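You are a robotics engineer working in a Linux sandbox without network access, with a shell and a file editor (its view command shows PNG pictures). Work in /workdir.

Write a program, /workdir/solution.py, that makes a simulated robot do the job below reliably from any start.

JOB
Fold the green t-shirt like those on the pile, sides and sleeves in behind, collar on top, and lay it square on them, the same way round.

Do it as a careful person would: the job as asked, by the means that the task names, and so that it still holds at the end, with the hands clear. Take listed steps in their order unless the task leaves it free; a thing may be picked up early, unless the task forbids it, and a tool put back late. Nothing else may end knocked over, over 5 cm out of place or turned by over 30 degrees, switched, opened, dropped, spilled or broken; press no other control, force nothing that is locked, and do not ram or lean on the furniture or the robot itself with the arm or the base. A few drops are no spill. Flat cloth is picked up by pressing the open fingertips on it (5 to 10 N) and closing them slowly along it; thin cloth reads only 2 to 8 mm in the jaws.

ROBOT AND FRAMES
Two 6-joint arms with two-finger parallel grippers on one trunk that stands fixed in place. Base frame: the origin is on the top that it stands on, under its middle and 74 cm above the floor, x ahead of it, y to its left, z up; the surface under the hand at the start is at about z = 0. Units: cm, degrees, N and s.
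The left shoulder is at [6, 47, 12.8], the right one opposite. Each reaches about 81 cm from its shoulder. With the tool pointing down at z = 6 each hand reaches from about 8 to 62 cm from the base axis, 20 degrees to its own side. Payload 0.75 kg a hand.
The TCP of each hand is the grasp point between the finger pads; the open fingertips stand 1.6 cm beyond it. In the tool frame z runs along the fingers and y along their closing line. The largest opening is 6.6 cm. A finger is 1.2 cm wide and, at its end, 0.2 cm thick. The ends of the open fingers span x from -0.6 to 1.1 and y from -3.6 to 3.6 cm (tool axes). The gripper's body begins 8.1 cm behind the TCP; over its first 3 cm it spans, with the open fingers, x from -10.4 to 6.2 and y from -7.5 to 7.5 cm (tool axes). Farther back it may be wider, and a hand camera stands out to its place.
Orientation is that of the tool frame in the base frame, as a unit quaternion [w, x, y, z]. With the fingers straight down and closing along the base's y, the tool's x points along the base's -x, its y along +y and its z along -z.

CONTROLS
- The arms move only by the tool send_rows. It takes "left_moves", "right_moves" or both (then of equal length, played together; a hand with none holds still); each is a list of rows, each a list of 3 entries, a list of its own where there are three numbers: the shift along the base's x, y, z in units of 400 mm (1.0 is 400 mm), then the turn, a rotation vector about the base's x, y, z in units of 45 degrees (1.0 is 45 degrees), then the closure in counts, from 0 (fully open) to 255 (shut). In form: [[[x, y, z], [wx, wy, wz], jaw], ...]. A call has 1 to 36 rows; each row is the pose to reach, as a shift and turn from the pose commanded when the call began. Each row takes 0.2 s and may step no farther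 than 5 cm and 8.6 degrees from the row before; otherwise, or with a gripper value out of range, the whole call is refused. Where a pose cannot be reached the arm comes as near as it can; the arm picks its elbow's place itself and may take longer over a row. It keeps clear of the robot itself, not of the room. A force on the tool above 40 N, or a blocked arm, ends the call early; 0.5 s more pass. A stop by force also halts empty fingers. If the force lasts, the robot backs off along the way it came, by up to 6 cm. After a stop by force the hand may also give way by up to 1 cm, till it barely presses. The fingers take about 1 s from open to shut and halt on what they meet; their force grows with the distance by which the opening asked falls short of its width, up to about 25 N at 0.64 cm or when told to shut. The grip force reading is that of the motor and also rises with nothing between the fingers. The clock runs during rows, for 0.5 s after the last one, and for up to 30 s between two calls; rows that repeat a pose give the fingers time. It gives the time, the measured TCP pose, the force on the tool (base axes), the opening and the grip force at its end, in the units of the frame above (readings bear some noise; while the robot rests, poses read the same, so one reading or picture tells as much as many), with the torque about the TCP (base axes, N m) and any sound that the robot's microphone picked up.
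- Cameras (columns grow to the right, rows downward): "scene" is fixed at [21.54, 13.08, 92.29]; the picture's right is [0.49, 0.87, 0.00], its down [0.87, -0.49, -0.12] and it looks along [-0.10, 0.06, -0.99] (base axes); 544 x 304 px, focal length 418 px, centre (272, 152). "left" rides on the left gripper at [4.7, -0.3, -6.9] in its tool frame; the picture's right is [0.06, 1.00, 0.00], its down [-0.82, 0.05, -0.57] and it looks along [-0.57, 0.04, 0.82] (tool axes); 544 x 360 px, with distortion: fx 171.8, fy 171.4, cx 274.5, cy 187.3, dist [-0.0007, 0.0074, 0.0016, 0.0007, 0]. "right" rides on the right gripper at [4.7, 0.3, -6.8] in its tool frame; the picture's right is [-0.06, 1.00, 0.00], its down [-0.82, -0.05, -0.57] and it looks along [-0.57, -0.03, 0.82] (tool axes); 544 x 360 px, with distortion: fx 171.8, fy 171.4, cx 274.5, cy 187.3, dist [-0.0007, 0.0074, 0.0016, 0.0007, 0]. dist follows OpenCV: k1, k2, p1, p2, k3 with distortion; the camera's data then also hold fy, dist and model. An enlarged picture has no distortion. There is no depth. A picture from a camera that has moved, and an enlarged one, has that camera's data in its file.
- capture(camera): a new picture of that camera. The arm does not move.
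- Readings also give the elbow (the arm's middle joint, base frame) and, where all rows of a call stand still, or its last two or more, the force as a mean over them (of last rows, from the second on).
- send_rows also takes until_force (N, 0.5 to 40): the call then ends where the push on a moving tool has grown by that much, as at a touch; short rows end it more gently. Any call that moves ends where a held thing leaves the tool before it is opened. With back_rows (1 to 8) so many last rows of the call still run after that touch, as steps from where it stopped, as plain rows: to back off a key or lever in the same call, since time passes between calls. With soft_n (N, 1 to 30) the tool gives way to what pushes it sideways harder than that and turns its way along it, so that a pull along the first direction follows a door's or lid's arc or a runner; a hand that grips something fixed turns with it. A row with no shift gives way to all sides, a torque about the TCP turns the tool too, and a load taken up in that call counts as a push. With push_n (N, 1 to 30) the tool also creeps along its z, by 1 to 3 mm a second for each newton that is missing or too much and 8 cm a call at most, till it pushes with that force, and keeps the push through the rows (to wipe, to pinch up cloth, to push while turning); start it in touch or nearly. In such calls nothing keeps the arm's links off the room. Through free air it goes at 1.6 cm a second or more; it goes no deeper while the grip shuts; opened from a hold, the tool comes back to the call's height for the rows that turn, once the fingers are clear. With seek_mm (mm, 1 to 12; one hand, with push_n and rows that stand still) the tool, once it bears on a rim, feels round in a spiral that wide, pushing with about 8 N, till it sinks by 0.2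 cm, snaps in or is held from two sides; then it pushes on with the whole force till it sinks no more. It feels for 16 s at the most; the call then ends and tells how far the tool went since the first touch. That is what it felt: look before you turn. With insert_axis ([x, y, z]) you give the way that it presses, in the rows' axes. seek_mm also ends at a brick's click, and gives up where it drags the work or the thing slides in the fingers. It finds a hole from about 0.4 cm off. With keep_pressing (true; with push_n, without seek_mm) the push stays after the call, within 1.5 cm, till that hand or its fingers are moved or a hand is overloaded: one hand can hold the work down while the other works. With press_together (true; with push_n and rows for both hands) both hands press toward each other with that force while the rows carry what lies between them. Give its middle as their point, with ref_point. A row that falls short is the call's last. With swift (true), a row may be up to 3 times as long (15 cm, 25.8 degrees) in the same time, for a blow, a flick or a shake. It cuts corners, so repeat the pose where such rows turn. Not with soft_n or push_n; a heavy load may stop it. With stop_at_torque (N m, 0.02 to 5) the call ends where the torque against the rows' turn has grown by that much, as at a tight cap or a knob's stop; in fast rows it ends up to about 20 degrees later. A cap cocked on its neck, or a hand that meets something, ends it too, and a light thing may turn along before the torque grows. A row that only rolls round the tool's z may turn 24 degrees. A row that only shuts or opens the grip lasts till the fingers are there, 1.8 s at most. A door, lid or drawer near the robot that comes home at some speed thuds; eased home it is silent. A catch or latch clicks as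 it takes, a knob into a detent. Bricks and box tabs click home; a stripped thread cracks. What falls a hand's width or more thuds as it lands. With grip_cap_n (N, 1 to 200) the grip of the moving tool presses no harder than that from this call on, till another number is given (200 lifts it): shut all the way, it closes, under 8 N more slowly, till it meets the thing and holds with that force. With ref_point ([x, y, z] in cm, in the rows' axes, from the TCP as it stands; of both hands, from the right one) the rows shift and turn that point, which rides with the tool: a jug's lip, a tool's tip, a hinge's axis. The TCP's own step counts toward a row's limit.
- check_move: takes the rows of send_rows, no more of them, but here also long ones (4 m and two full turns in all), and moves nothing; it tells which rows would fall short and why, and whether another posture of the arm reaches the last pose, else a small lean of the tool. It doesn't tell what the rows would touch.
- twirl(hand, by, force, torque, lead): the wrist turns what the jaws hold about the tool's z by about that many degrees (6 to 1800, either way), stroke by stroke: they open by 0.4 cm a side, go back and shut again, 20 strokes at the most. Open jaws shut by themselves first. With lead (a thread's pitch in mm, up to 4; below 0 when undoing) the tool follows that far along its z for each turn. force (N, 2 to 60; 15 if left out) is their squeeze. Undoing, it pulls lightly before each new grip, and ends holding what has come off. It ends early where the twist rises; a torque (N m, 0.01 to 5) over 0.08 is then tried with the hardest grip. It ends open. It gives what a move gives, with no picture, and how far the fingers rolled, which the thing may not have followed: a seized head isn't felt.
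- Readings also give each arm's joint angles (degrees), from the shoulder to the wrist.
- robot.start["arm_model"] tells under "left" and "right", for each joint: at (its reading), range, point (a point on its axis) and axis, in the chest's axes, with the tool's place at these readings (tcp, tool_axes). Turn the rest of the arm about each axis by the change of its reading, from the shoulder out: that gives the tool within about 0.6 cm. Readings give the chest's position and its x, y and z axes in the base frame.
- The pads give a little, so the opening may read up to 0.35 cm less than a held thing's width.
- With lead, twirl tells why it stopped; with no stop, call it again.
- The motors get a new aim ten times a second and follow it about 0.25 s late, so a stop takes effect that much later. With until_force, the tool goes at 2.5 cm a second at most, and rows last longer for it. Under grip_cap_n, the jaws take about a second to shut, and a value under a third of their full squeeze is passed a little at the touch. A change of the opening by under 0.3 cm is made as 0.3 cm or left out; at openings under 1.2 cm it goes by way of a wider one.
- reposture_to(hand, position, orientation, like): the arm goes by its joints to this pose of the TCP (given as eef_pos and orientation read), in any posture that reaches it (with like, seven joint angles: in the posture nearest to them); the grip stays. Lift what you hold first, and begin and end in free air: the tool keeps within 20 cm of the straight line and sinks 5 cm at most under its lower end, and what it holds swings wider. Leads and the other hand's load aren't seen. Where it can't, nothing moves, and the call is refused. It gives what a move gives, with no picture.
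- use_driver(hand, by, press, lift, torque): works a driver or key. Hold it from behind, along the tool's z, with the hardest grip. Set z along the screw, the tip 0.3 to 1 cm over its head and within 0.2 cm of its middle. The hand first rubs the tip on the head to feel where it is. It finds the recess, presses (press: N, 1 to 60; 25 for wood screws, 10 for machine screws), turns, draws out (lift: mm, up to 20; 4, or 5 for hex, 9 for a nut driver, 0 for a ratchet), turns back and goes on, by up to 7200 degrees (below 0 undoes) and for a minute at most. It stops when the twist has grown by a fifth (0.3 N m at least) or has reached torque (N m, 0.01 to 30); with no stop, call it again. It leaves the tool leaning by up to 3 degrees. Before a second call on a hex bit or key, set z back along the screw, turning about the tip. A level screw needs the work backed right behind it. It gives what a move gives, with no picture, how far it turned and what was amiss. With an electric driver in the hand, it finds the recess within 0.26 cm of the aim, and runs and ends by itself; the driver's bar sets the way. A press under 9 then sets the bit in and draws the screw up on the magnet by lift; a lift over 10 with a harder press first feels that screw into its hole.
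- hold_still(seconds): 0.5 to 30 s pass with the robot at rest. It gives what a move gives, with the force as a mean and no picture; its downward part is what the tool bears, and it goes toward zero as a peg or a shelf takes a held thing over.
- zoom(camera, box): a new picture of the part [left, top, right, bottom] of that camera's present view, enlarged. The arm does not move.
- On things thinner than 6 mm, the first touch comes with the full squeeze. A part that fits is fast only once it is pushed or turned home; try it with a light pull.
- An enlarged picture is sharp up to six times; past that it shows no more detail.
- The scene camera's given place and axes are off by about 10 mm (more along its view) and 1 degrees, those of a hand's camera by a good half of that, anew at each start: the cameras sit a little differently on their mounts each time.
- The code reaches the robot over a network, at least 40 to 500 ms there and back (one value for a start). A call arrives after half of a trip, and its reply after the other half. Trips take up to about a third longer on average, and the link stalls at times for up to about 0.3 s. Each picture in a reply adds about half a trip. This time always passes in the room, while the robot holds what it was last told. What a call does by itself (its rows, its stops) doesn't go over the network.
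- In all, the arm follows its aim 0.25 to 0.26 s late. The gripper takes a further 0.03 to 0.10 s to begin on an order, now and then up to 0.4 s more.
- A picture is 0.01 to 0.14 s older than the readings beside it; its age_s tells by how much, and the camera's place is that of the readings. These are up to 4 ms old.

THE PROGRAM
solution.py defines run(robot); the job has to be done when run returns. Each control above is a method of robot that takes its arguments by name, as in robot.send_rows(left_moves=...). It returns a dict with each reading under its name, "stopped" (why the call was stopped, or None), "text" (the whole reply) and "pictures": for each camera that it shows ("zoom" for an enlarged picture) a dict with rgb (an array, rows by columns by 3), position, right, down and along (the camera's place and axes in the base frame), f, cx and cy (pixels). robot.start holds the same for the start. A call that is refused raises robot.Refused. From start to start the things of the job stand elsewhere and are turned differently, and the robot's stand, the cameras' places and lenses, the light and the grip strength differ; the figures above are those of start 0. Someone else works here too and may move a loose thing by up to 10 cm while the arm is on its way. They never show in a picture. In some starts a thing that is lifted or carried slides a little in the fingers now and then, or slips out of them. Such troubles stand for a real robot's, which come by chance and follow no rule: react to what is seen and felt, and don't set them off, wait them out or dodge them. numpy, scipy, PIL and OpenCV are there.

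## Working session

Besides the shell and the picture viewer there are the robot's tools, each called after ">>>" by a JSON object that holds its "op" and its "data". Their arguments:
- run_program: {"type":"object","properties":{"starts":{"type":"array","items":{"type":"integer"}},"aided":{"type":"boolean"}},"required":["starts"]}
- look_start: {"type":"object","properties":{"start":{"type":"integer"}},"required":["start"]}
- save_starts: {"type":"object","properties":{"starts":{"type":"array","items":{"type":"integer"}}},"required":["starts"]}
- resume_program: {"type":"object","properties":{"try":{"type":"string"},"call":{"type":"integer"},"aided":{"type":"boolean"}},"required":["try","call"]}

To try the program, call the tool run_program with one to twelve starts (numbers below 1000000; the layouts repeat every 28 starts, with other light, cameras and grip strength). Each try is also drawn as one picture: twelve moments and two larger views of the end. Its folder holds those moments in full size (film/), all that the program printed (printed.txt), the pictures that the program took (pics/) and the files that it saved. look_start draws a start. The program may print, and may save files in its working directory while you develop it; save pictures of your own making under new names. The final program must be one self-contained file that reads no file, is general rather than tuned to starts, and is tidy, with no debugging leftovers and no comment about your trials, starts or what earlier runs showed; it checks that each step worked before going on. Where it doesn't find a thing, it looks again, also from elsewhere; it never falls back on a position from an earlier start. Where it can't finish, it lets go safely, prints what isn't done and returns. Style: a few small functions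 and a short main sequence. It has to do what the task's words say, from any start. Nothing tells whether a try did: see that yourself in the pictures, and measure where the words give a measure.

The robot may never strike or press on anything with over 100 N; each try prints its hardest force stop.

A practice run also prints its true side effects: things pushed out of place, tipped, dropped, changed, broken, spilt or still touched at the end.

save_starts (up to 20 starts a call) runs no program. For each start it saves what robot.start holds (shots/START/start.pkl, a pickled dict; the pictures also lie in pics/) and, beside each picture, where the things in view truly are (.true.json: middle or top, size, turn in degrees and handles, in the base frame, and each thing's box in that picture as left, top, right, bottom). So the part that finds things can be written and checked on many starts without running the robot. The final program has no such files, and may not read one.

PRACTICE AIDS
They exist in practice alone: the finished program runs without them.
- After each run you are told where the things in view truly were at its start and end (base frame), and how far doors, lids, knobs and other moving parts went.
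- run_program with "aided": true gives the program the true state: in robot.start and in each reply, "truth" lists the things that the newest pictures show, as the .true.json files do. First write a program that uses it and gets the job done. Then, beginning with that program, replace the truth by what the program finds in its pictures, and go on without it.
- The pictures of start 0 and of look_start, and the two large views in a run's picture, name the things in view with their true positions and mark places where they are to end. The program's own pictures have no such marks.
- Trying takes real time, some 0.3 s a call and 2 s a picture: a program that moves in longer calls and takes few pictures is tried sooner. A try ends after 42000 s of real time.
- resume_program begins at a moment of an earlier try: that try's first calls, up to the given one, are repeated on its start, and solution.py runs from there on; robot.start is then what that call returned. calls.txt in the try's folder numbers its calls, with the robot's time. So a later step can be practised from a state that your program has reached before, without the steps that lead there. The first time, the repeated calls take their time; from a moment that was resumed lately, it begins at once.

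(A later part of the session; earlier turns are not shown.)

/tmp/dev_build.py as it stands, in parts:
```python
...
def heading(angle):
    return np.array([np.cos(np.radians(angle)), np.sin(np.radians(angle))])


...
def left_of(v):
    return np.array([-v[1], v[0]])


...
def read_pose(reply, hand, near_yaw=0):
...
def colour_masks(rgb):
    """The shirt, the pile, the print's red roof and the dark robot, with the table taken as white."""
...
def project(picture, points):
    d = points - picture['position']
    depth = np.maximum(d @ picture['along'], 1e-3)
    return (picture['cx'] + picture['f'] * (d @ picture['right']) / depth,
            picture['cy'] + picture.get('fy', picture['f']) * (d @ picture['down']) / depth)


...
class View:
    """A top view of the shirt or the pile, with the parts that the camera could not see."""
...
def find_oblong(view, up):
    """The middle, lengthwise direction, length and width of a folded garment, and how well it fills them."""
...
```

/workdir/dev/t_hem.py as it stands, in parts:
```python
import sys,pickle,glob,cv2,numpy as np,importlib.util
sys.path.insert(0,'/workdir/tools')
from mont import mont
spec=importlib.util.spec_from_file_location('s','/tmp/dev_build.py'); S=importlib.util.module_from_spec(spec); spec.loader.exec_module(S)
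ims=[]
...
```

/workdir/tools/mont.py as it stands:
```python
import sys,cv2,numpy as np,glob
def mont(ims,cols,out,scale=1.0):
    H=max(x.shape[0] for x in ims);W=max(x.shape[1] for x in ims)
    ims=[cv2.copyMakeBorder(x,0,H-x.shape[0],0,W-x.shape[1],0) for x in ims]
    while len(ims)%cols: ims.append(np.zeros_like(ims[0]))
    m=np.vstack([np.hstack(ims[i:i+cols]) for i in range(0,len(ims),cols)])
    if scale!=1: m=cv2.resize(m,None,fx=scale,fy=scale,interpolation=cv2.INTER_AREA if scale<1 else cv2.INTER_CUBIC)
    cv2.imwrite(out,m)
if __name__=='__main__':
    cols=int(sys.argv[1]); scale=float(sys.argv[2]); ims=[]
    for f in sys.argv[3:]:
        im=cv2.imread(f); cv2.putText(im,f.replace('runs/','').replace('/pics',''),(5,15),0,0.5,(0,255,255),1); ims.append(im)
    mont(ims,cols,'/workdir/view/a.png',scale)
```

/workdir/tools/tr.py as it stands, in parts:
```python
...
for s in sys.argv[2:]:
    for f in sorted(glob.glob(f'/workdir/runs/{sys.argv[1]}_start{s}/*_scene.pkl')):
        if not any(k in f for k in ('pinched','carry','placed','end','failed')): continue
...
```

```bash
cd /workdir; python3 - <<'EOF'
import pickle,glob
d=pickle.load(open(glob.glob('runs/017_start3/*_end_scene.pkl')[0],'rb'))
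for t in d['truth']: print(t)
EOF
for s in 2 12 3 22 9 5 13 1 6; do echo == $s; grep -E '^REG' runs/017_start$s/log.txt | tail -6 | tr '\n' ';'; echo; grep -E 'layonpile.carry rows' runs/017_start$s/log.txt | tail -1 | cut -c1-330; done
```

```text
{'name': 'green t-shirt', 'centre': [11.8, -25.7, 5.4], 'corners': [[1.2, -15.7, 5.6], [0.4, -35.2, 5.4], [22.8, -38.0, 3.7], [22.8, -14.1, 5.0]], 'top_z': 7.5, 'own_corners': [[21.6, -21.0, 5.0], [20.1, -26.4, 5.5], [19.3, -24.1, 5.4], [19.2, -27.9, 5.9]], 'lies_open': 0.3, 'neck': [24.9, -26.8, 4.3]}
{'name': 'folded yellow t-shirt', 'centre': [13.9, -25.1, 3.1], 'size': [21.5, 24.4, 2.1], 'yaw': -90.0, 'tilt': 0, 'foot_top_z': [2.1, 4.1]}
{'name': 'folded red t-shirt', 'centre': [14.8, -25.9, 1.0], 'size': [21.5, 24.4, 2.1], 'yaw': -93.0, 'tilt': 0, 'foot_top_z': [-0.2, 2.2]}
== 2
REG left 7 [-2.  -0.2] 1.0;REG right 7 [-0.9 -1.6] 1.0;REG left 7 [-0.4 -0.7] 0.99;REG right 7 [-0.2 -2. ] 0.99;REG left 3 [-0.3 -0.6] 1.0;REG right 3 [-0.9 -2.2] 0.96;
#76 layonpile.carry rows=2 t=129.2 real=54/4777 | l [2.2, -18.6, 5.6, -93.9, -13.5, -37.3] err=[0.1, 0.0, 0.3, 0.4, 0.2, 0.1] F=[0.8, 6.2, 0.3] w=0.73 | r [4.3, -29.5, 5.6, 87.7, -33.1, -1.7] err=[-0.3, -0.3, 0.1, -0.3, -0.4, 0.3] F=[-0.5, -0.9, 4.5] w=0.53
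== 12
REG left 7 [-1.2  3.3] 1.0;REG right 7 [-1.4  2.3] 1.0;REG left 7 [-0.   2.3] 1.0;REG right 7 [-0.9  2.3] 1.0;REG left 3 [0.5 2.3] 1.0;REG right 3 [-1.1  2.3] 0.99;
#76 layonpile.carry rows=1 t=144.4 real=49/4684 | l [8.1, -19.6, 5.6, -84.7, 2.1, -38.2] err=[0.1, -0.0, 0.5, 0.1, 0.4, -0.8] F=[0.0, -1.6, 2.9] w=0.7 | r [11.7, -31.1, 5.6, 97.3, -21.4, -6.5] err=[-0.1, -0.1, 0.5, 0.3, 0.5, 0.3] F=[0.8, 0.6, 2.1] w=0.68
== 3
REG left 7 [1.  0.3] 0.97;REG right 7 [ 2.5 -0.3] 1.0;REG left 7 [ 1.3 -0. ] 1.0;REG right 7 [1.1 0.8] 1.0;REG left 3 [1.2 0.1] 1.0;REG right 3 [0.5 0.7] 1.0;
#76 layonpile.carry rows=1 t=143.9 real=63/4802 | l [1.8, -18.9, 5.6, -102.4, -13.8, -33.6] err=[0.3, -0.0, 0.7, 0.1, 0.2, -1.2] F=[0.2, 6.4, 5.8] w=0.68 | r [2.0, -31.0, 5.6, 79.4, -27.2, 2.0] err=[-0.2, 0.2, 0.4, 0.3, 0.0, 0.3] F=[0.8, -0.5, 10.4] w=0.58
== 22
REG left 7 [-3.8 -1.7] 0.78;REG right 7 [-3.3  0.1] 1.0;REG left 7 [-0.1 -0.2] 1.0;REG right 7 [-1.1  0.4] 1.0;REG left 3 [ 0.7 -0.6] 1.0;REG right 3 [-1.   0.4] 1.0;
#76 layonpile.carry rows=3 t=143.6 real=55/4604 | l [-3.6, -16.8, 5.6, -102.8, -30.0, -29.4] err=[0.2, 0.1, 0.1, 0.1, 0.2, 0.1] F=[0.1, 7.1, 0.1] w=0.22 | r [-3.5, -30.8, 5.6, 77.9, -32.7, 9.4] err=[-0.0, 0.1, 0.4, -0.2, 0.1, 0.4] F=[0.7, 0.1, 2.5] w=0.64
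== 9
REG left 7 [ 0.2 -2.3] 0.98;REG right 7 [-0.3 -2.2] 1.0;REG left 7 [ 1.5 -2.4] 1.0;REG right 7 [ 1.2 -2.4] 1.0;REG left 3 [ 1.7 -2.4] 1.0;REG right 3 [ 1.3 -2.3] 1.0;
#76 layonpile.carry rows=2 t=139.9 real=61/4677 | l [3.6, -11.7, 5.6, -121.9, -30.1, -26.0] err=[0.0, 0.1, 0.2, 0.2, -0.0, -0.5] F=[-0.5, 5.3, 2.0] w=0.58 | r [-1.0, -24.6, 5.6, 59.6, -22.5, 10.8] err=[-0.1, 0.1, 0.2, 0.5, 0.0, -0.1] F=[0.0, -0.2, 2.3] w=0.26
== 5
REG left 7 [ 1.7 -0.4] 1.0;REG right 7 [ 1.7 -1.9] 1.0;REG left 7 [ 1.7 -0.2] 1.0;REG right 7 [ 2.2 -1. ] 1.0;REG left 3 [ 1.5 -0.4] 1.0;REG right 3 [ 2.2 -1. ] 1.0;
#76 layonpile.carry rows=3 t=122.5 real=64/4613 | l [4.3, -21.9, 5.6, -75.8, -7.2, -40.0] err=[0.9, -0.3, 0.7, 1.0, 0.5, -1.2] F=[1.6, 4.4, 5.4] w=0.64 | r [9.2, -30.4, 5.6, 97.4, -34.9, -9.5] err=[-0.0, -0.1, 0.3, -0.3, 0.0, -0.0] F=[2.5, 3.2, 0.8] w=0.48
== 13
REG left 7 [-0.8  0.3] 1.0;REG right 7 [-1.2  1.1] 1.0;REG left 7 [1.4 1.8] 1.0;REG right 7 [1.2 1.7] 1.0;REG left 3 [1.6 1.9] 1.0;REG right 3 [1.3 1.7] 1.0;
#76 layonpile.carry rows=4 t=141.7 real=100/4870 | l [0.9, -17.5, 5.6, -79.3, -17.8, -37.6] err=[-0.0, 0.0, 0.1, 0.1, -0.0, -0.3] F=[-0.9, 6.1, 0.1] w=0.7 | r [3.1, -30.1, 5.6, 87.2, -32.8, 8.8] err=[-0.1, 0.0, 0.2, 0.1, 0.1, 0.0] F=[1.7, 1.6, 3.2] w=0.59
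== 1
REG left 7 [-2.  -3.3] 0.96;REG right 7 [-0.1 -0.7] 1.0;REG left 7 [-1.1 -0.9] 1.0;REG right 7 [-1.6 -0.3] 0.99;REG left 3 [-1.1 -0.8] 1.0;REG right 3 [-1.4 -0.4] 0.99;
#78 layonpile.carry rows=4 t=139.0 real=71/4572 | l [-5.6, -20.8, 5.6, -104.0, -35.5, -27.1] err=[0.3, -0.2, -0.1, 0.3, 1.0, -0.2] F=[0.5, -2.4, 1.3] w=0.62 | r [-2.6, -31.1, 5.6, 67.7, -35.9, 7.7] err=[-0.1, -0.1, 0.2, 0.4, -0.5, -0.5] F=[-0.5, -1.8, 2.3] w=0.72
== 6
REG left 7 [ 1.2 -0.9] 1.0;REG right 7 [ 0.9 -1. ] 1.0;REG left 7 [ 1.1 -1.4] 1.0;REG right 7 [ 1.6 -1.4] 0.99;REG left 3 [ 1.  -1.5] 1.0;REG right 3 [ 1.8 -1.3] 1.0;
#76 layonpile.carry rows=1 t=137.1 real=39/4693 | l [7.6, -15.7, 5.6, -117.7, -19.1, -33.1] err=[0.7, 0.1, 0.7, 0.0, 0.8, -0.9] F=[1.4, 0.0, 3.8] w=0.6 | r [4.3, -27.4, 5.6, 64.3, -21.5, 6.2] err=[0.1, 0.0, 0.3, -0.2, 0.5, 0.2] F=[0.8, 0.7, 4.5] w=0.31
```

```bash
cd /workdir; cat > dev/t_end.py <<'EOF'
"""t_end.py out cols stage run_dirs...: top views of a stage in the true frame of the pile"""
import sys,pickle,glob,cv2,numpy as np,importlib.util
sys.path.insert(0,'/workdir/tools')
from mont import mont
spec=importlib.util.spec_from_file_location('s','/tmp/dev_build.py'); S=importlib.util.module_from_spec(spec); spec.loader.exec_module(S)
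def load(f):
    d=pickle.load(open(f,'rb')); p=dict(d['pic']); p.update(S.colour_masks(p['rgb'])); return d,p
def thing(d,n): return ([x for x in d['truth'] or [] if n in x['name']] or [None])[0]
ims=[]; K=int(__import__('os').environ.get('K',10)); H=19
for r in sys.argv[4:]:
    first=sorted(glob.glob(r+'/*_scene.pkl'))[0]
    d0,p0=load(first); y0=thing(d0,'yellow')
    try: v=S.View(p0,'pile',3.5); off=S.find_oblong(v,S.heading(y0['yaw']+90)).middle-y0['centre'][:2]
    except Exception as e: off=np.zeros(2)
    for st in sys.argv[3].split(','):
      for f in sorted(glob.glob(f'{r}/*_{st}_scene.pkl'))[-1:]:
        d,p=load(f); y=thing(d,'yellow') or y0; g=thing(d,'green')
        c=np.array(y['centre'][:2]); up=S.heading(y['yaw']+90); lf=S.left_of(up)
        a,b=np.mgrid[H:-H:2*H*K*1j,H:-H:2*H*K*1j]
        pts=np.dstack([c+off+a[...,None]*up+b[...,None]*lf,np.full(a.shape,4.6)])
        u,w=S.project(p,pts); im=cv2.remap(np.ascontiguousarray(p['rgb'][...,::-1]),u.astype(np.float32),w.astype(np.float32),cv2.INTER_CUBIC)
        im=np.clip(im*(190/np.percentile(p['rgb'],90))*1.25,0,255).astype(np.uint8)
        loc=lambda q:np.array([(np.array(q[:2])-c)@up,(np.array(q[:2])-c)@lf])
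        px=lambda l:(int((H-l[1])*K),int((H-l[0])*K))
        cv2.rectangle(im,px((12.2,10.75)),px((-12.2,-10.75)),(255,255,255),1)
        name=r.split('runs/')[-1].replace('_start','/')+' '+st
        if g:
            for q in g['corners']+[g['neck']]: cv2.circle(im,px(loc(q)),3,(0,0,255),-1)
            for q in g['own_corners']: cv2.circle(im,px(loc(q)),3,(255,0,0),-1)
            print(name,'corners',[loc(q).round(1).tolist() for q in g['corners']],'neck',loc(g['neck']).round(1),'top',g['top_z'],'pile moved',np.round(c-y0['centre'][:2],1),y['yaw']-y0['yaw'])
        cv2.putText(im,name,(4,14),0,.5,(0,0,255),1); ims.append(im)
mont(ims,int(sys.argv[2]),sys.argv[1])
EOF
K=12 python3 dev/t_end.py /tmp/a.png 3 end runs/017_start{2,12,3,22,9,5,13,1,6}
```

```text
017/2 end corners [[13.0, 10.9], [-8.8, 6.4], [-5.5, -13.5], [15.6, -12.7]] neck [15.3 -0.6] top 7.1 pile moved [-4.8  0. ] -14.0
017/12 end corners [[11.4, 8.3], [-11.4, 9.3], [-12.6, -10.4], [8.7, -13.2]] neck [11.7 -3.5] top 7.7 pile moved [0. 0.] 0.0
017/3 end corners [[-12.7, 9.4], [-13.5, -10.1], [8.9, -12.9], [8.9, 11.0]] neck [11.  -1.7] top 7.5 pile moved [0. 0.] 0.0
017/22 end corners [[-7.2, 10.2], [-10.5, -9.5], [8.6, -14.2], [14.4, 7.8]] neck [12.4 -4. ] top 8.4 pile moved [0. 0.] 0.0
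017/9 end corners [[-11.4, 9.5], [-11.7, -11.3], [7.5, -15.4], [11.0, 9.4]] neck [11.5 -2.1] top 7.9 pile moved [-0.1  0. ] 0.0
017/5 end corners [[11.1, 6.4], [-10.8, 9.8], [-15.0, -9.6], [6.6, -14.2]] neck [10.5 -3.7] top 8.6 pile moved [0. 0.] 0.0
017/13 end corners [[12.1, 7.4], [-11.2, 8.8], [-12.8, -9.5], [7.2, -15.3]] neck [12.2 -4. ] top 8.4 pile moved [0. 0.] 0.0
017/1 end corners [[10.2, 10.8], [-12.7, 8.0], [-13.3, -8.7], [11.2, -11.3]] neck [12.1  0.5] top 8.0 pile moved [0. 0.] 0.0
017/6 end corners [[-10.9, 9.6], [-11.4, -10.4], [10.3, -14.0], [11.5, 9.1]] neck [12.2 -1.9] top 8.1 pile moved [-0.5  0.2] 0.0
```

View /tmp/a.png

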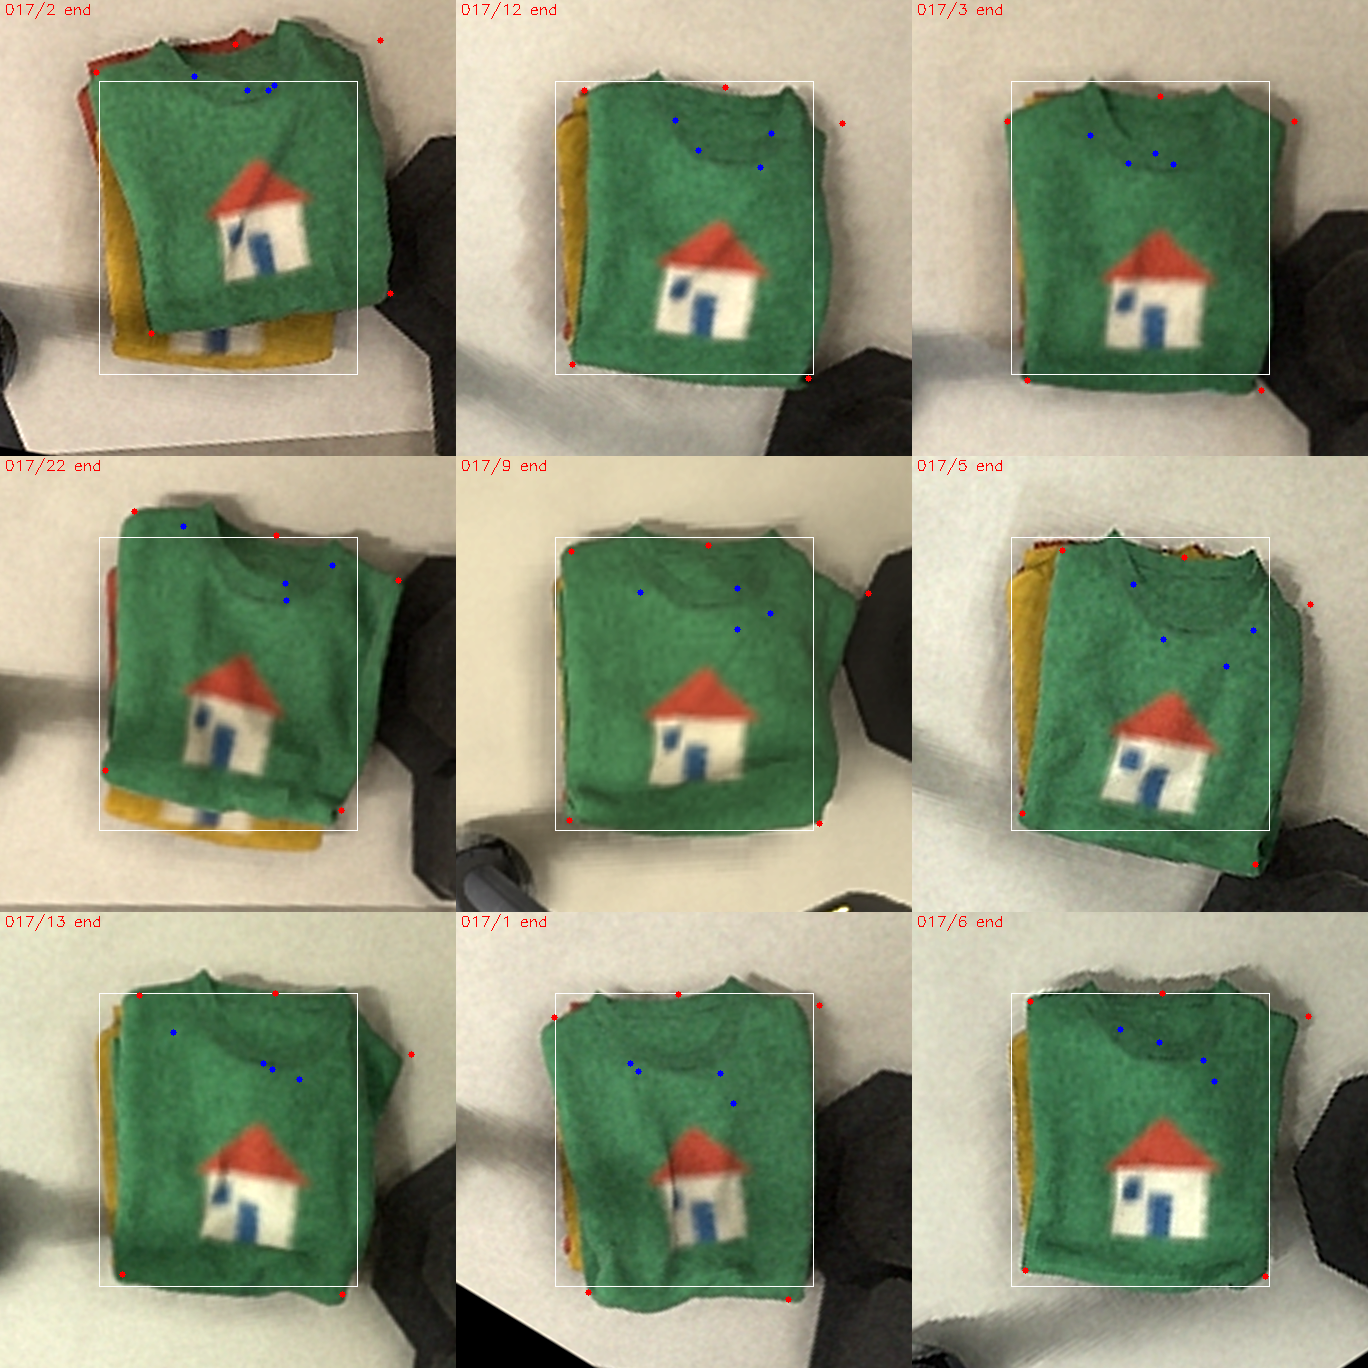

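```bash
cd /workdir; cat > dev/t_seq.py <<'EOF'
"""t_seq.py out stages run_dirs...: top views (x up) of stages, one row a run"""
import sys,pickle,glob,cv2,numpy as np,importlib.util,os
sys.path.insert(0,'/workdir/tools')
from mont import mont
spec=importlib.util.spec_from_file_location('s','/tmp/dev_build.py'); S=importlib.util.module_from_spec(spec); spec.loader.exec_module(S)
def thing(d,n): return ([x for x in d['truth'] or [] if n in x['name']] or [None])[0]
ims=[]; K=float(os.environ.get('K',5)); X0,X1,Y0,Y1=eval(os.environ.get('BOX','-6,62,-42,30')); stages=sys.argv[2].split(',')
for r in sys.argv[3:]:
    for st in stages:
        fs=sorted(glob.glob(f'{r}/*_{st}_scene.pkl'))
        if not fs: ims.append(np.zeros((int((X1-X0)*K),int((Y1-Y0)*K),3),np.uint8)); continue
        d=pickle.load(open(fs[-1],'rb')); p=d['pic']; g=thing(d,'green')
        a,b=np.mgrid[X1:X0:int((X1-X0)*K)*1j,Y1:Y0:int((Y1-Y0)*K)*1j]
        u,w=S.project(p,np.dstack([a,b,np.full(a.shape,1.)])); im=cv2.remap(np.ascontiguousarray(p['rgb'][...,::-1]),u.astype(np.float32),w.astype(np.float32),cv2.INTER_CUBIC)
        im=np.clip(im*(190/np.percentile(p['rgb'],90))*1.25,0,255).astype(np.uint8)
        px=lambda q:(int((Y1-q[1])*K),int((X1-q[0])*K))
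        if g and not os.environ.get('PLAIN'):
            cv2.circle(im,px(g['neck']),2,(0,0,255),-1)
            for q,c in zip(g['own_corners'],[(255,0,0),(255,255,0),(0,255,255),(255,0,255)]): cv2.circle(im,px(q),2,c,-1)
        cv2.putText(im,r.split('runs/')[-1].replace('_start','/')+' '+st,(4,14),0,.45,(0,0,255),1); ims.append(im)
mont(ims,int(os.environ.get('COLS',len(stages))),sys.argv[1])
EOF
python3 dev/t_seq.py /tmp/a.png layonpile.survey,flipped,front,ride,placed runs/017_start{2,12,3,6}; python3 dev/t_seq.py /tmp/b.png layonpile.survey,flipped,front,ride,placed runs/017_start{9,5,13,1}
```

```text
(no output)
```

View /tmp/a.png

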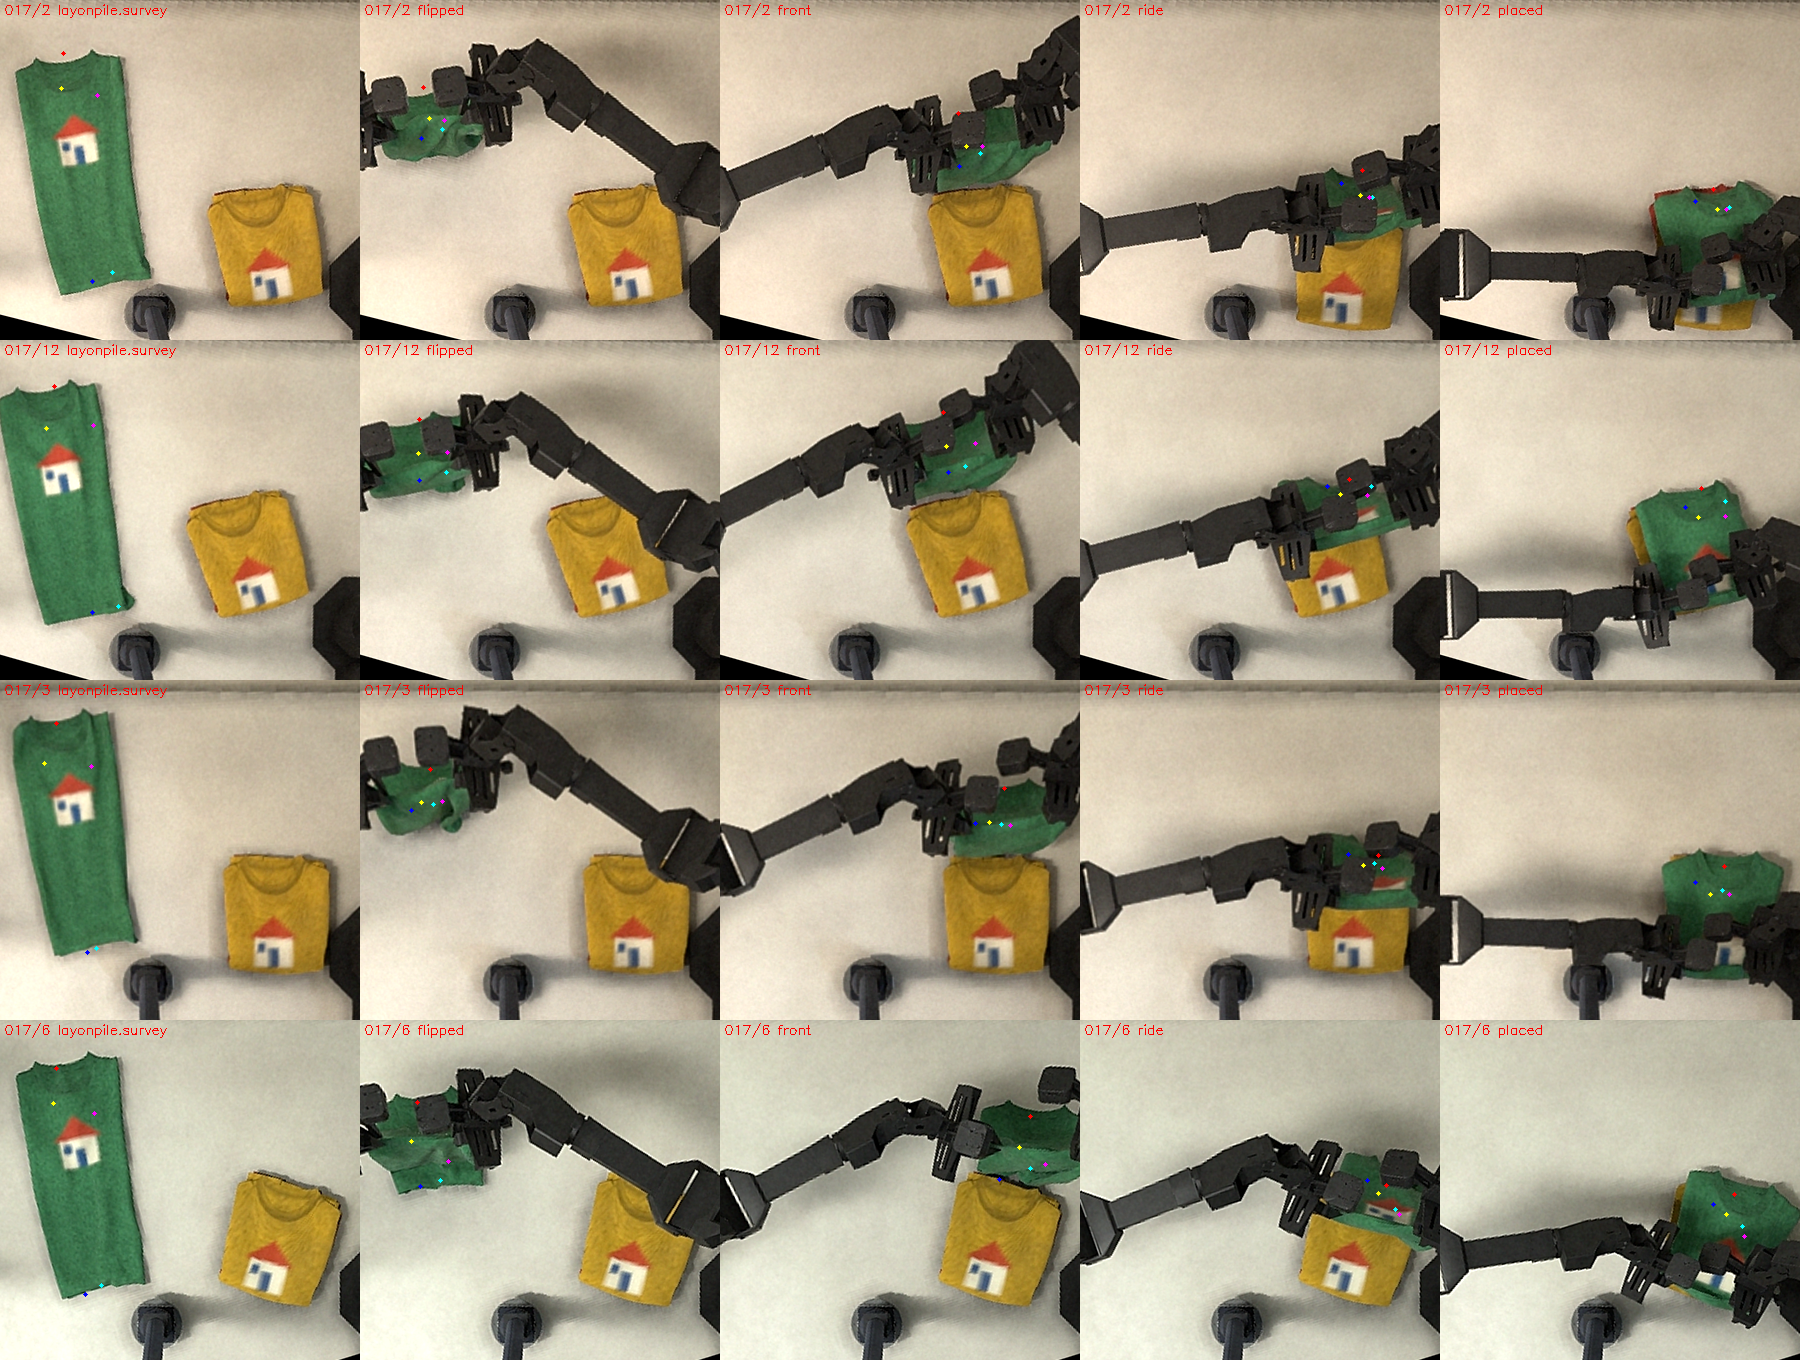

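View /tmp/b.png

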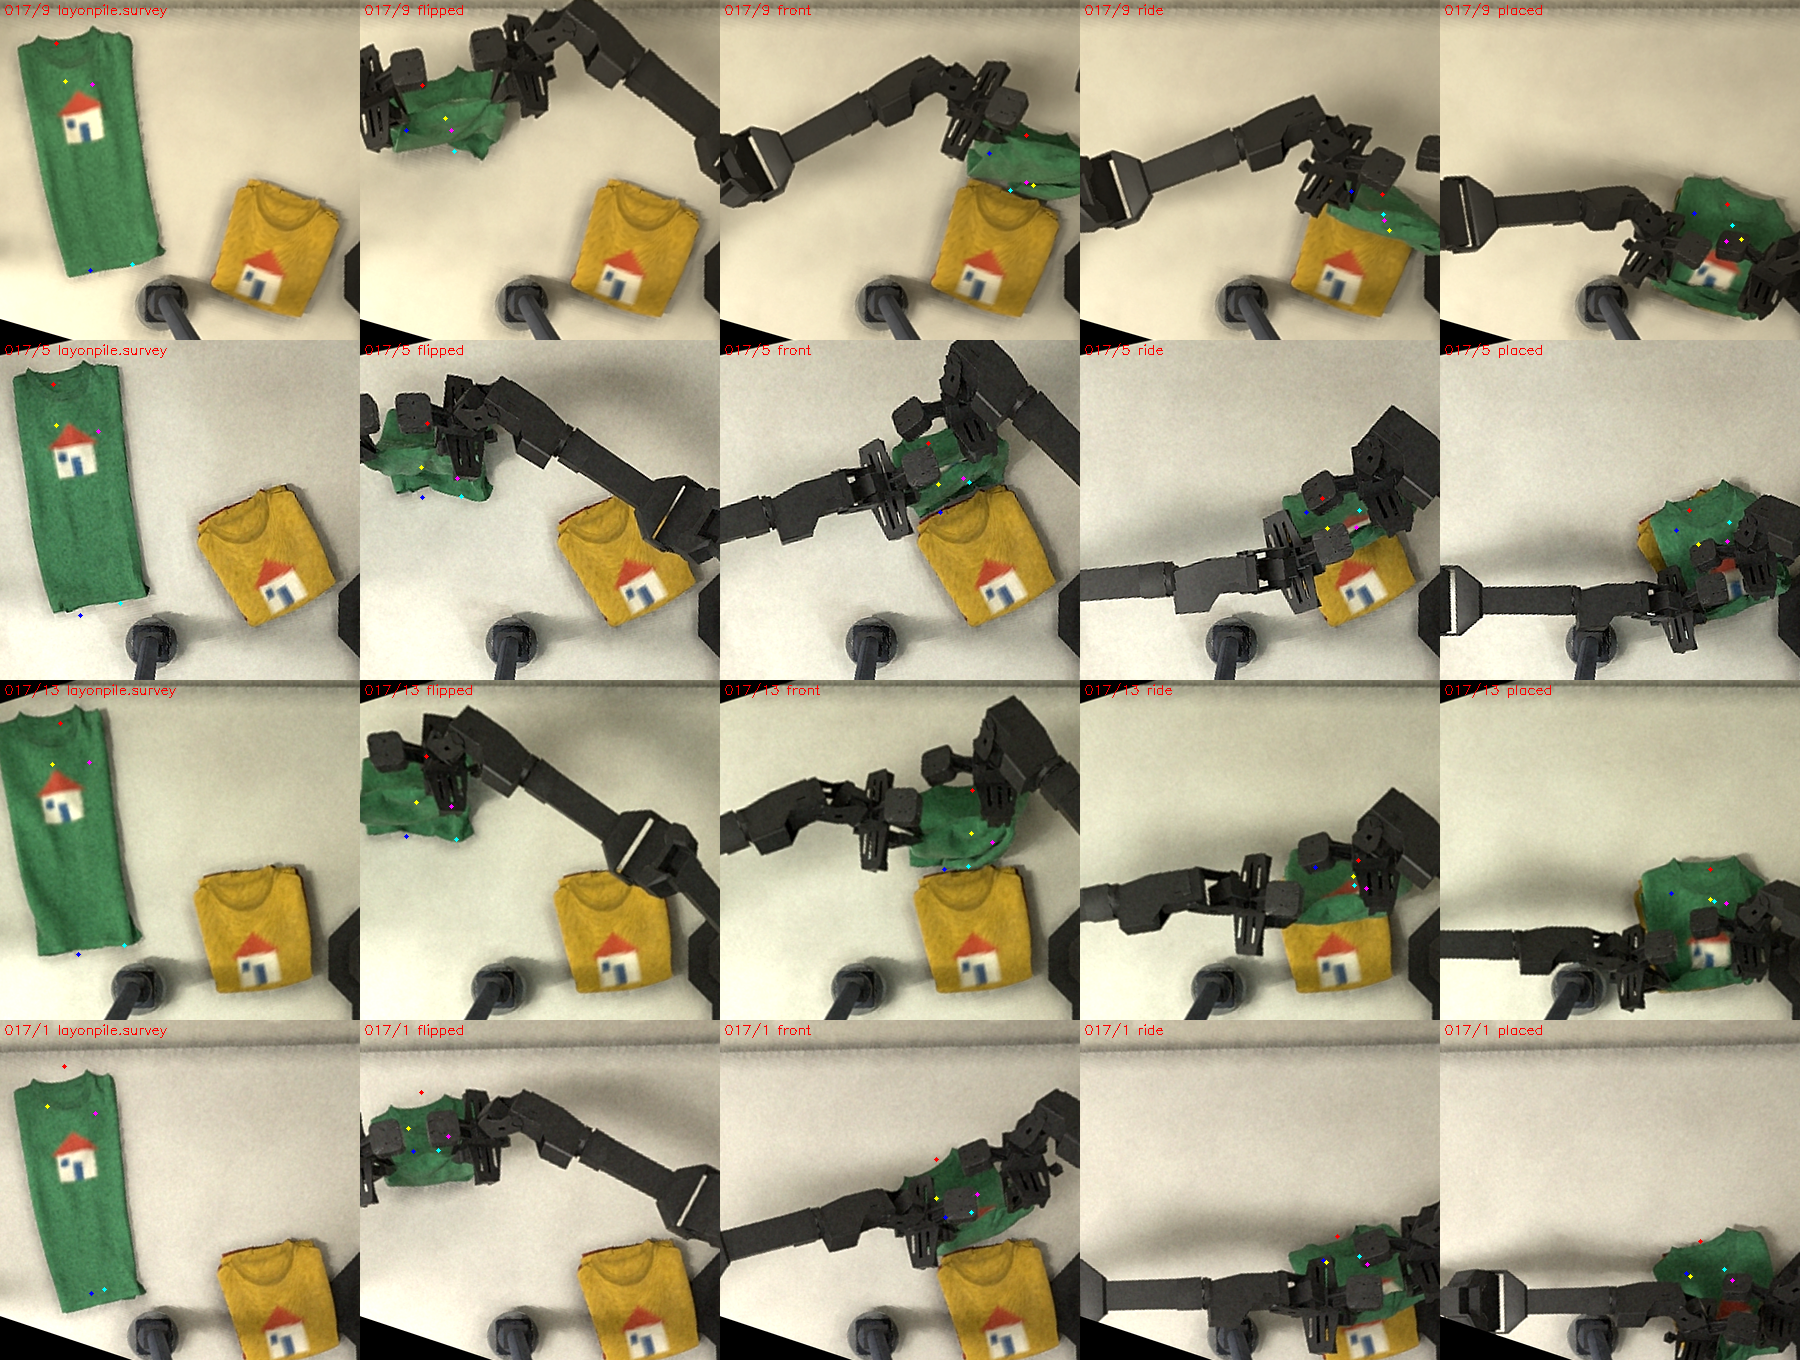

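```bash
cd /workdir; cat > dev/t_track.py <<'EOF'
import sys,pickle,glob,numpy as np,importlib.util
spec=importlib.util.spec_from_file_location('s','/tmp/dev_build.py'); S=importlib.util.module_from_spec(spec); spec.loader.exec_module(S)
def thing(d,n): return ([x for x in d['truth'] or [] if n in x['name']] or [None])[0]
for r in sys.argv[2:]:
    d0=pickle.load(open(sorted(glob.glob(r+'/*_scene.pkl'))[0],'rb')); y=thing(d0,'yellow')
    c=np.array(y['centre'][:2]); up=S.heading(y['yaw']+90); lf=S.left_of(up)
    loc=lambda q:np.round([(np.array(q[:2])-c)@up,(np.array(q[:2])-c)@lf,q[2]],1).tolist()
    print(r,c,y['yaw']+90)
    for st in sys.argv[1].split(','):
      for f in sorted(glob.glob(f'{r}/*_{st}_scene.pkl')):
        d=pickle.load(open(f,'rb')); g=thing(d,'green')
        L,R=(loc(S.read_pose(d['reading'],h)[:3]) for h in S.HANDS)
        print(f'  {st:8s} L',L,'R',R,'neck',loc(g['neck']),'hem',loc(g['own_corners'][0]),loc(g['own_corners'][1]))
EOF
python3 dev/t_track.py flipped,front,ride,placed runs/017_start{2,12,3,9,5,13,1,6}
```

```text
runs/017_start2 [ 13.8 -23. ] 10.0
  flipped  L [24.4, 40.5, 15.6] R [24.8, 29.4, 17.4] neck [37.3, 34.3, 0.2] hem [27.3, 36.4, 0.1] [28.4, 32.1, 0.1]
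  front    L [14.1, 6.9, 14.8] R [14.5, -4.1, 16.5] neck [26.0, 0.8, 0.2] hem [15.6, 2.4, 0.2] [17.5, -2.1, 0.2]
  ride     L [1.0, 6.4, 16.9] R [1.1, -4.7, 20.2] neck [13.3, -5.8, 0.5] hem [11.5, -1.2, 2.6] [7.7, -6.8, 3.3]
  placed   L [-10.5, 6.4, 5.9] R [-10.8, -5.0, 5.7] neck [9.9, -3.5, 2.2] hem [8.2, 0.5, 4.9] [5.8, -5.9, 5.2]
runs/017_start12 [ 20.1 -22.4] 17.0
  flipped  L [22.6, 38.6, 13.4] R [22.4, 26.6, 13.8] neck [36.7, 31.2, 0.2] hem [25.1, 34.8, 0.2] [25.1, 29.1, 0.1]
  front    L [14.2, 6.5, 12.8] R [14.4, -5.3, 14.6] neck [28.5, -0.7, 0.2] hem [16.8, 1.9, 0.2] [16.9, -1.7, 0.1]
  ride     L [1.0, 6.1, 17.4] R [1.1, -5.9, 20.6] neck [13.1, -5.5, 1.0] hem [13.0, -0.8, 4.2] [10.4, -9.3, 4.2]
  placed   L [-10.6, 6.1, 6.1] R [-10.7, -5.9, 6.1] neck [11.7, -3.5, 4.3] hem [9.0, 0.7, 5.1] [7.9, -7.3, 5.1]
runs/017_start3 [ 13.9 -25.1] 0.0
  flipped  L [17.2, 45.8, 16.0] R [19.4, 34.2, 19.0] neck [30.2, 41.0, 0.2] hem [22.0, 44.7, 0.1] [23.2, 40.4, 0.2]
  front    L [12.6, 6.8, 14.9] R [13.2, -5.3, 17.8] neck [26.3, -1.7, 0.2] hem [19.4, 4.1, 0.1] [19.3, -1.1, 0.3]
  ride     L [-0.4, 5.9, 17.3] R [-0.4, -6.1, 20.7] neck [13.1, -4.6, 0.4] hem [13.2, 1.4, 3.8] [11.4, -3.8, 5.1]
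  placed   L [-11.8, 6.2, 6.3] R [-12.1, -5.7, 6.0] neck [10.9, -1.7, 4.6] hem [7.6, 4.1, 5.3] [6.1, -1.3, 5.7]
runs/017_start9 [ 11.1 -21.7] -19.0
  flipped  L [4.6, 47.0, 15.4] R [11.3, 35.5, 15.5] neck [19.3, 48.1, 0.2] hem [9.8, 48.1, 0.1] [8.8, 37.8, 0.2]
  front    L [14.3, 6.8, 14.7] R [14.3, -6.8, 17.2] neck [25.6, -1.2, 0.2] hem [19.9, 4.6, 0.6] [14.3, -1.9, 0.2]
  ride     L [1.7, 6.6, 17.3] R [1.2, -6.8, 20.5] neck [14.3, -4.4, 1.5] hem [12.9, 1.7, 3.9] [10.6, -5.8, 4.3]
  placed   L [-10.4, 7.0, 5.8] R [-10.6, -6.7, 5.8] neck [11.4, -2.1, 4.4] hem [7.6, 3.6, 5.0] [7.8, -4.4, 5.4]
runs/017_start5 [ 17.  -21.8] 29.0
  flipped  L [34.3, 30.8, 16.1] R [30.2, 22.0, 16.3] neck [43.3, 19.8, 0.3] hem [30.9, 27.8, 0.2] [27.4, 20.9, 0.2]
  front    L [14.4, 6.7, 15.2] R [14.3, -2.8, 17.1] neck [26.2, -2.9, 0.2] hem [13.1, 1.7, 0.2] [15.5, -6.3, 0.2]
  ride     L [0.6, 6.1, 19.4] R [0.9, -3.8, 20.6] neck [13.3, -3.5, 1.9] hem [12.3, 0.6, 4.3] [7.6, -8.9, 4.9]
  placed   L [-10.5, 5.3, 6.3] R [-11.1, -3.9, 5.9] neck [10.5, -3.7, 4.3] hem [8.3, 0.5, 5.0] [4.5, -9.5, 5.1]
runs/017_start13 [ 11.4 -22.2] 10.0
  flipped  L [26.9, 40.2, 15.2] R [27.2, 27.6, 14.0] neck [41.5, 32.3, 0.3] hem [26.5, 38.8, 0.2] [24.2, 29.2, 0.2]
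  front    L [15.6, 6.5, 14.8] R [15.7, -5.8, 16.2] neck [28.4, -3.3, 0.3] hem [13.9, 5.0, 0.2] [13.6, 0.2, 0.1]
  ride     L [2.1, 6.4, 17.1] R [2.2, -6.3, 20.0] neck [13.8, -6.0, 0.2] hem [13.9, 2.7, 2.6] [9.0, -4.3, 4.3]
  placed   L [-9.6, 6.5, 5.7] R [-9.6, -6.3, 5.8] neck [12.2, -4.0, 4.2] hem [8.9, 4.5, 4.7] [5.9, -3.7, 5.3]
runs/017_start1 [  6.1 -25.1] 13.0
  flipped  L [34.6, 39.9, 12.4] R [34.2, 29.0, 12.3] neck [50.1, 32.4, 0.2] hem [38.9, 36.7, 0.1] [37.9, 31.7, 0.1]
  front    L [14.3, 8.5, 12.1] R [15.7, -2.4, 13.4] neck [29.9, 5.2, 0.2] hem [18.3, 6.0, 0.2] [18.2, 0.8, 0.1]
  ride     L [-0.8, 6.9, 16.9] R [-0.5, -3.4, 18.3] neck [13.1, 0.8, 1.0] hem [9.1, 4.6, 4.6] [8.3, -2.7, 5.0]
  placed   L [-10.1, 6.5, 5.5] R [-9.9, -4.0, 5.8] neck [12.1, 0.4, 4.2] hem [6.4, 4.5, 4.8] [5.5, -3.0, 5.1]
runs/017_start6 [ 16.4 -23.8] -16.0
  flipped  L [2.2, 48.1, 16.9] R [6.7, 36.7, 15.1] neck [16.4, 48.7, 0.2] hem [0.4, 43.6, 0.2] [2.6, 40.1, 0.1]
  front    L [13.9, 5.5, 15.4] R [14.6, -6.4, 17.8] neck [27.6, -0.7, 0.2] hem [13.7, 1.8, 0.2] [17.6, -3.6, 0.2]
  ride     L [1.4, 5.3, 17.7] R [1.4, -6.9, 20.3] neck [14.2, -3.7, 0.2] hem [14.0, 0.2, 4.0] [10.1, -6.8, 4.6]
  placed   L [-10.1, 5.5, 6.3] R [-10.6, -6.8, 5.9] neck [11.7, -1.9, 4.0] hem [8.6, 1.6, 5.5] [6.0, -5.2, 5.3]
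```

```bash
cd /workdir; python3 - <<'EOF'
import re,numpy as np
tr=[1,.5,0,.5,.3,.8,.6]
for s in (2,12,3,22,9,5,13,1,6):
    L=[l for l in open(f'runs/017_start{s}/log.txt') if 'carry rows' in l]
    E=np.array([[eval(m) for m in re.findall(r'err=(\[.*?\])',l)] for l in L])[:,:,:3]
    raw=E+np.concatenate([[np.zeros((2,3))],np.cumsum(E*np.array(tr)[:,None,None],0)[:-1]])
    print(s,'Lz',raw[:,0,2].round(1),'Rz',raw[:,1,2].round(1),'Lx',raw[:,0,0].round(1),'Rx',raw[:,1,0].round(1))
EOF
head -c 1500 runs/017_start3/calls.txt; python3 - <<'EOF'
import pickle,glob
for st in ('lifted','flipped','front','ride','placed'):
    d=pickle.load(open(glob.glob(f'/workdir/runs/017_start3/*_{st}_scene.pkl')[0],'rb'))['reading']
    print(st,d['left_joint angles'] if 'left_joint angles' in d else [k for k in d], d.get('right_joint angles'))
EOF
```

```text
2 Lz [-0.9 -1.4 -0.7 -1.3 -3.4 -1.3 -1.1] Rz [-1.5 -3.1 -0.9 -0.8 -0.4 -0.  -0.2] Lx [-0.4  0.  -0.1 -0.3 -0.2  0.   0.1] Rx [ 0.1  0.3  0.2  0.4  0.3  0.2 -0.1]
12 Lz [-1.1 -1.6 -1.  -1.6 -3.2 -0.8 -0.5] Rz [-2.3 -3.6 -2.7 -1.3 -0.6 -0.2  0. ] Lx [-0.6 -0.1 -0.1 -0.1 -0.1  0.3  0.3] Rx [0.  0.3 0.2 0.2 0.2 0.1 0. ]
3 Lz [-0.9 -1.5 -0.8 -1.3 -3.  -0.6 -0.1] Rz [-3.1 -3.8 -0.8 -0.7 -0.5 -0.1  0. ] Lx [-0.4  0.   0.1 -0.2 -0.1  0.2  0.5] Rx [0.  0.2 0.3 0.5 0.2 0.3 0.1]
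22 Lz [-0.8 -1.3 -0.8 -1.2 -2.8 -1.2 -1.2] Rz [-2.7 -3.5 -2.5 -0.6 -0.5 -0.4 -0.2] Lx [-0.6  0.  -0.1 -0.2 -0.2  0.   0.2] Rx [-0.4  0.  -0.2 -0.2  0.  -0.1 -0.1]
9 Lz [-0.8 -1.3 -0.8 -1.4 -3.  -0.8 -0.8] Rz [-2.2 -3.6 -2.6 -0.7 -0.4 -0.2 -0.2] Lx [-0.5  0.  -0.  -0.4  0.  -0.  -0. ] Rx [-0.4 -0.1 -0.2 -0.2 -0.2 -0.2 -0.3]
5 Lz [-1.4 -1.7 -1.2 -1.3 -1.1 -0.5  0.1] Rz [-3.  -4.3 -2.8 -1.5 -1.1 -0.5 -0.6] Lx [-0.7  0.   0.2 -0.1 -0.1  0.7  1.4] Rx [-0.4 -0.1  0.2 -0.4 -0.  -0.3 -0.3]
13 Lz [-0.8 -1.4 -1.  -1.3 -3.2 -1.2 -1.2] Rz [-1.6 -2.6 -2.9 -0.9 -0.6 -0.3 -0.3] Lx [-0.5 -0.1 -0.1 -0.2 -0.2 -0.  -0.1] Rx [-0.3  0.1  0.1  0.   0.2  0.  -0.1]
1 Lz [-0.8 -1.6 -1.  -1.1 -1.4 -1.3 -1.4] Rz [-2.1 -3.  -2.8 -1.2 -0.7 -0.7 -0.7] Lx [-0.3  0.  -0.2 -0.4  0.2  0.4  0.6] Rx [-0.5  0.2 -0.2  0.4  0.1 -0.2 -0.2]
6 Lz [-0.8 -1.4 -0.8 -1.7 -2.8 -1.1 -0.6] Rz [-1.8 -3.5 -3.2 -0.8 -0.6 -0.3 -0.2] Lx [-0.7 -0.3 -0.1 -0.7 -0.2  0.5  1. ] Rx [-0.4 -0.1  0.2  0.2  0.4  0.4  0.4]
1 2.3 s send_rows
2 2.6 s capture
3 3.3 s capture
4 3.7 s capture
5 5.1 s send_rows
6 5.4 s capture
7 5.9 s check_move
8 9.2 s send_rows
9 9.4 s capture
10 10.0 s check_move
11 11.2 s send_rows
12 11.5 s capture
13 13.1 s send_rows
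14 18.7 s send_rows
15 22.1 s send_rows
16 30.4 s send_rows
17 33.4 s send_rows
18 33.6 s capture
19 34.1 s check_move
20 38.4 s send_rows
21 38.7 s capture
22 39.2 s check_move
23 40.1 s send_rows
24 40.4 s capture
25 42.0 s send_rows
26 45.8 s send_rows
27 53.1 s send_rows
28 55.8 s send_rows
29 57.0 s send_rows
30 59.7 s send_rows
31 60.0 s capture
32 60.5 s check_move
33 64.5 s send_rows
34 64.8 s capture
35 65.3 s check_move
36 66.3 s send_rows
37 66.6 s capture
38 68.0 s send_rows
39 75.2 s send_rows
40 82.0 s send_rows
41 82.3 s capture
42 91.0 s send_rows
43 92.3 s send_rows
44 94.7 s send_rows
45 96.0 s send_rows
46 100.9 s send_rows
47 101.2 s capture
48 101.6 s capture
49 105.3 s send_rows
50 107.5 s send_rows
51 107.8 s capture
52 108.3 s capture
53 109.9 s send_rows
54 110.2 s check_move
55 110.5 s check_move
56 113.7 s send_rows
57 114.0 s capture
58 114.5 s capture
59 115.0 s check_move
60 115.3 s check_move
61 116.5 s send_rows
62 116.8 s capture
63 117.3 s capture
64 118.8 s send_rows
65 125.9 s send_rows
66 128.6 s send_rows
67 130.0 s send_rows
68 130.3 s capture
69 132.9 s send_rows
70 133.1 s capture
71 137.5 s send_rows
72 137.8 s capture
73 140.0 s send_rows
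74 140.2 s capture
75 142.9 s send_rows
76 143.9 s send_rows
77 144.lifted [21.9, 6.6, 0.0, 95.0, 25.8, 67.0, -67.4] [49.9, 47.0, 0.0, 36.8, 24.1, 55.9, -54.6]
flipped [34.9, -11.4, 0.0, 117.4, 23.5, 56.7, -57.0] [58.0, 41.2, 0.0, 36.7, 18.0, 78.4, -41.0]
front [66.0, 47.6, 0.0, 37.6, 24.5, 60.9, -40.5] [29.3, -4.9, 0.0, 104.9, 11.3, 97.5, -52.4]
ride [78.8, 42.1, 0.0, 41.6, 16.6, 62.0, -25.5] [46.1, -26.5, 0.0, 119.3, 15.2, 101.5, -34.2]
placed [89.1, 42.4, 0.0, 62.2, 19.9, 41.9, -24.1] [69.8, -26.9, 0.0, 151.6, 29.0, 66.1, -24.4]
```

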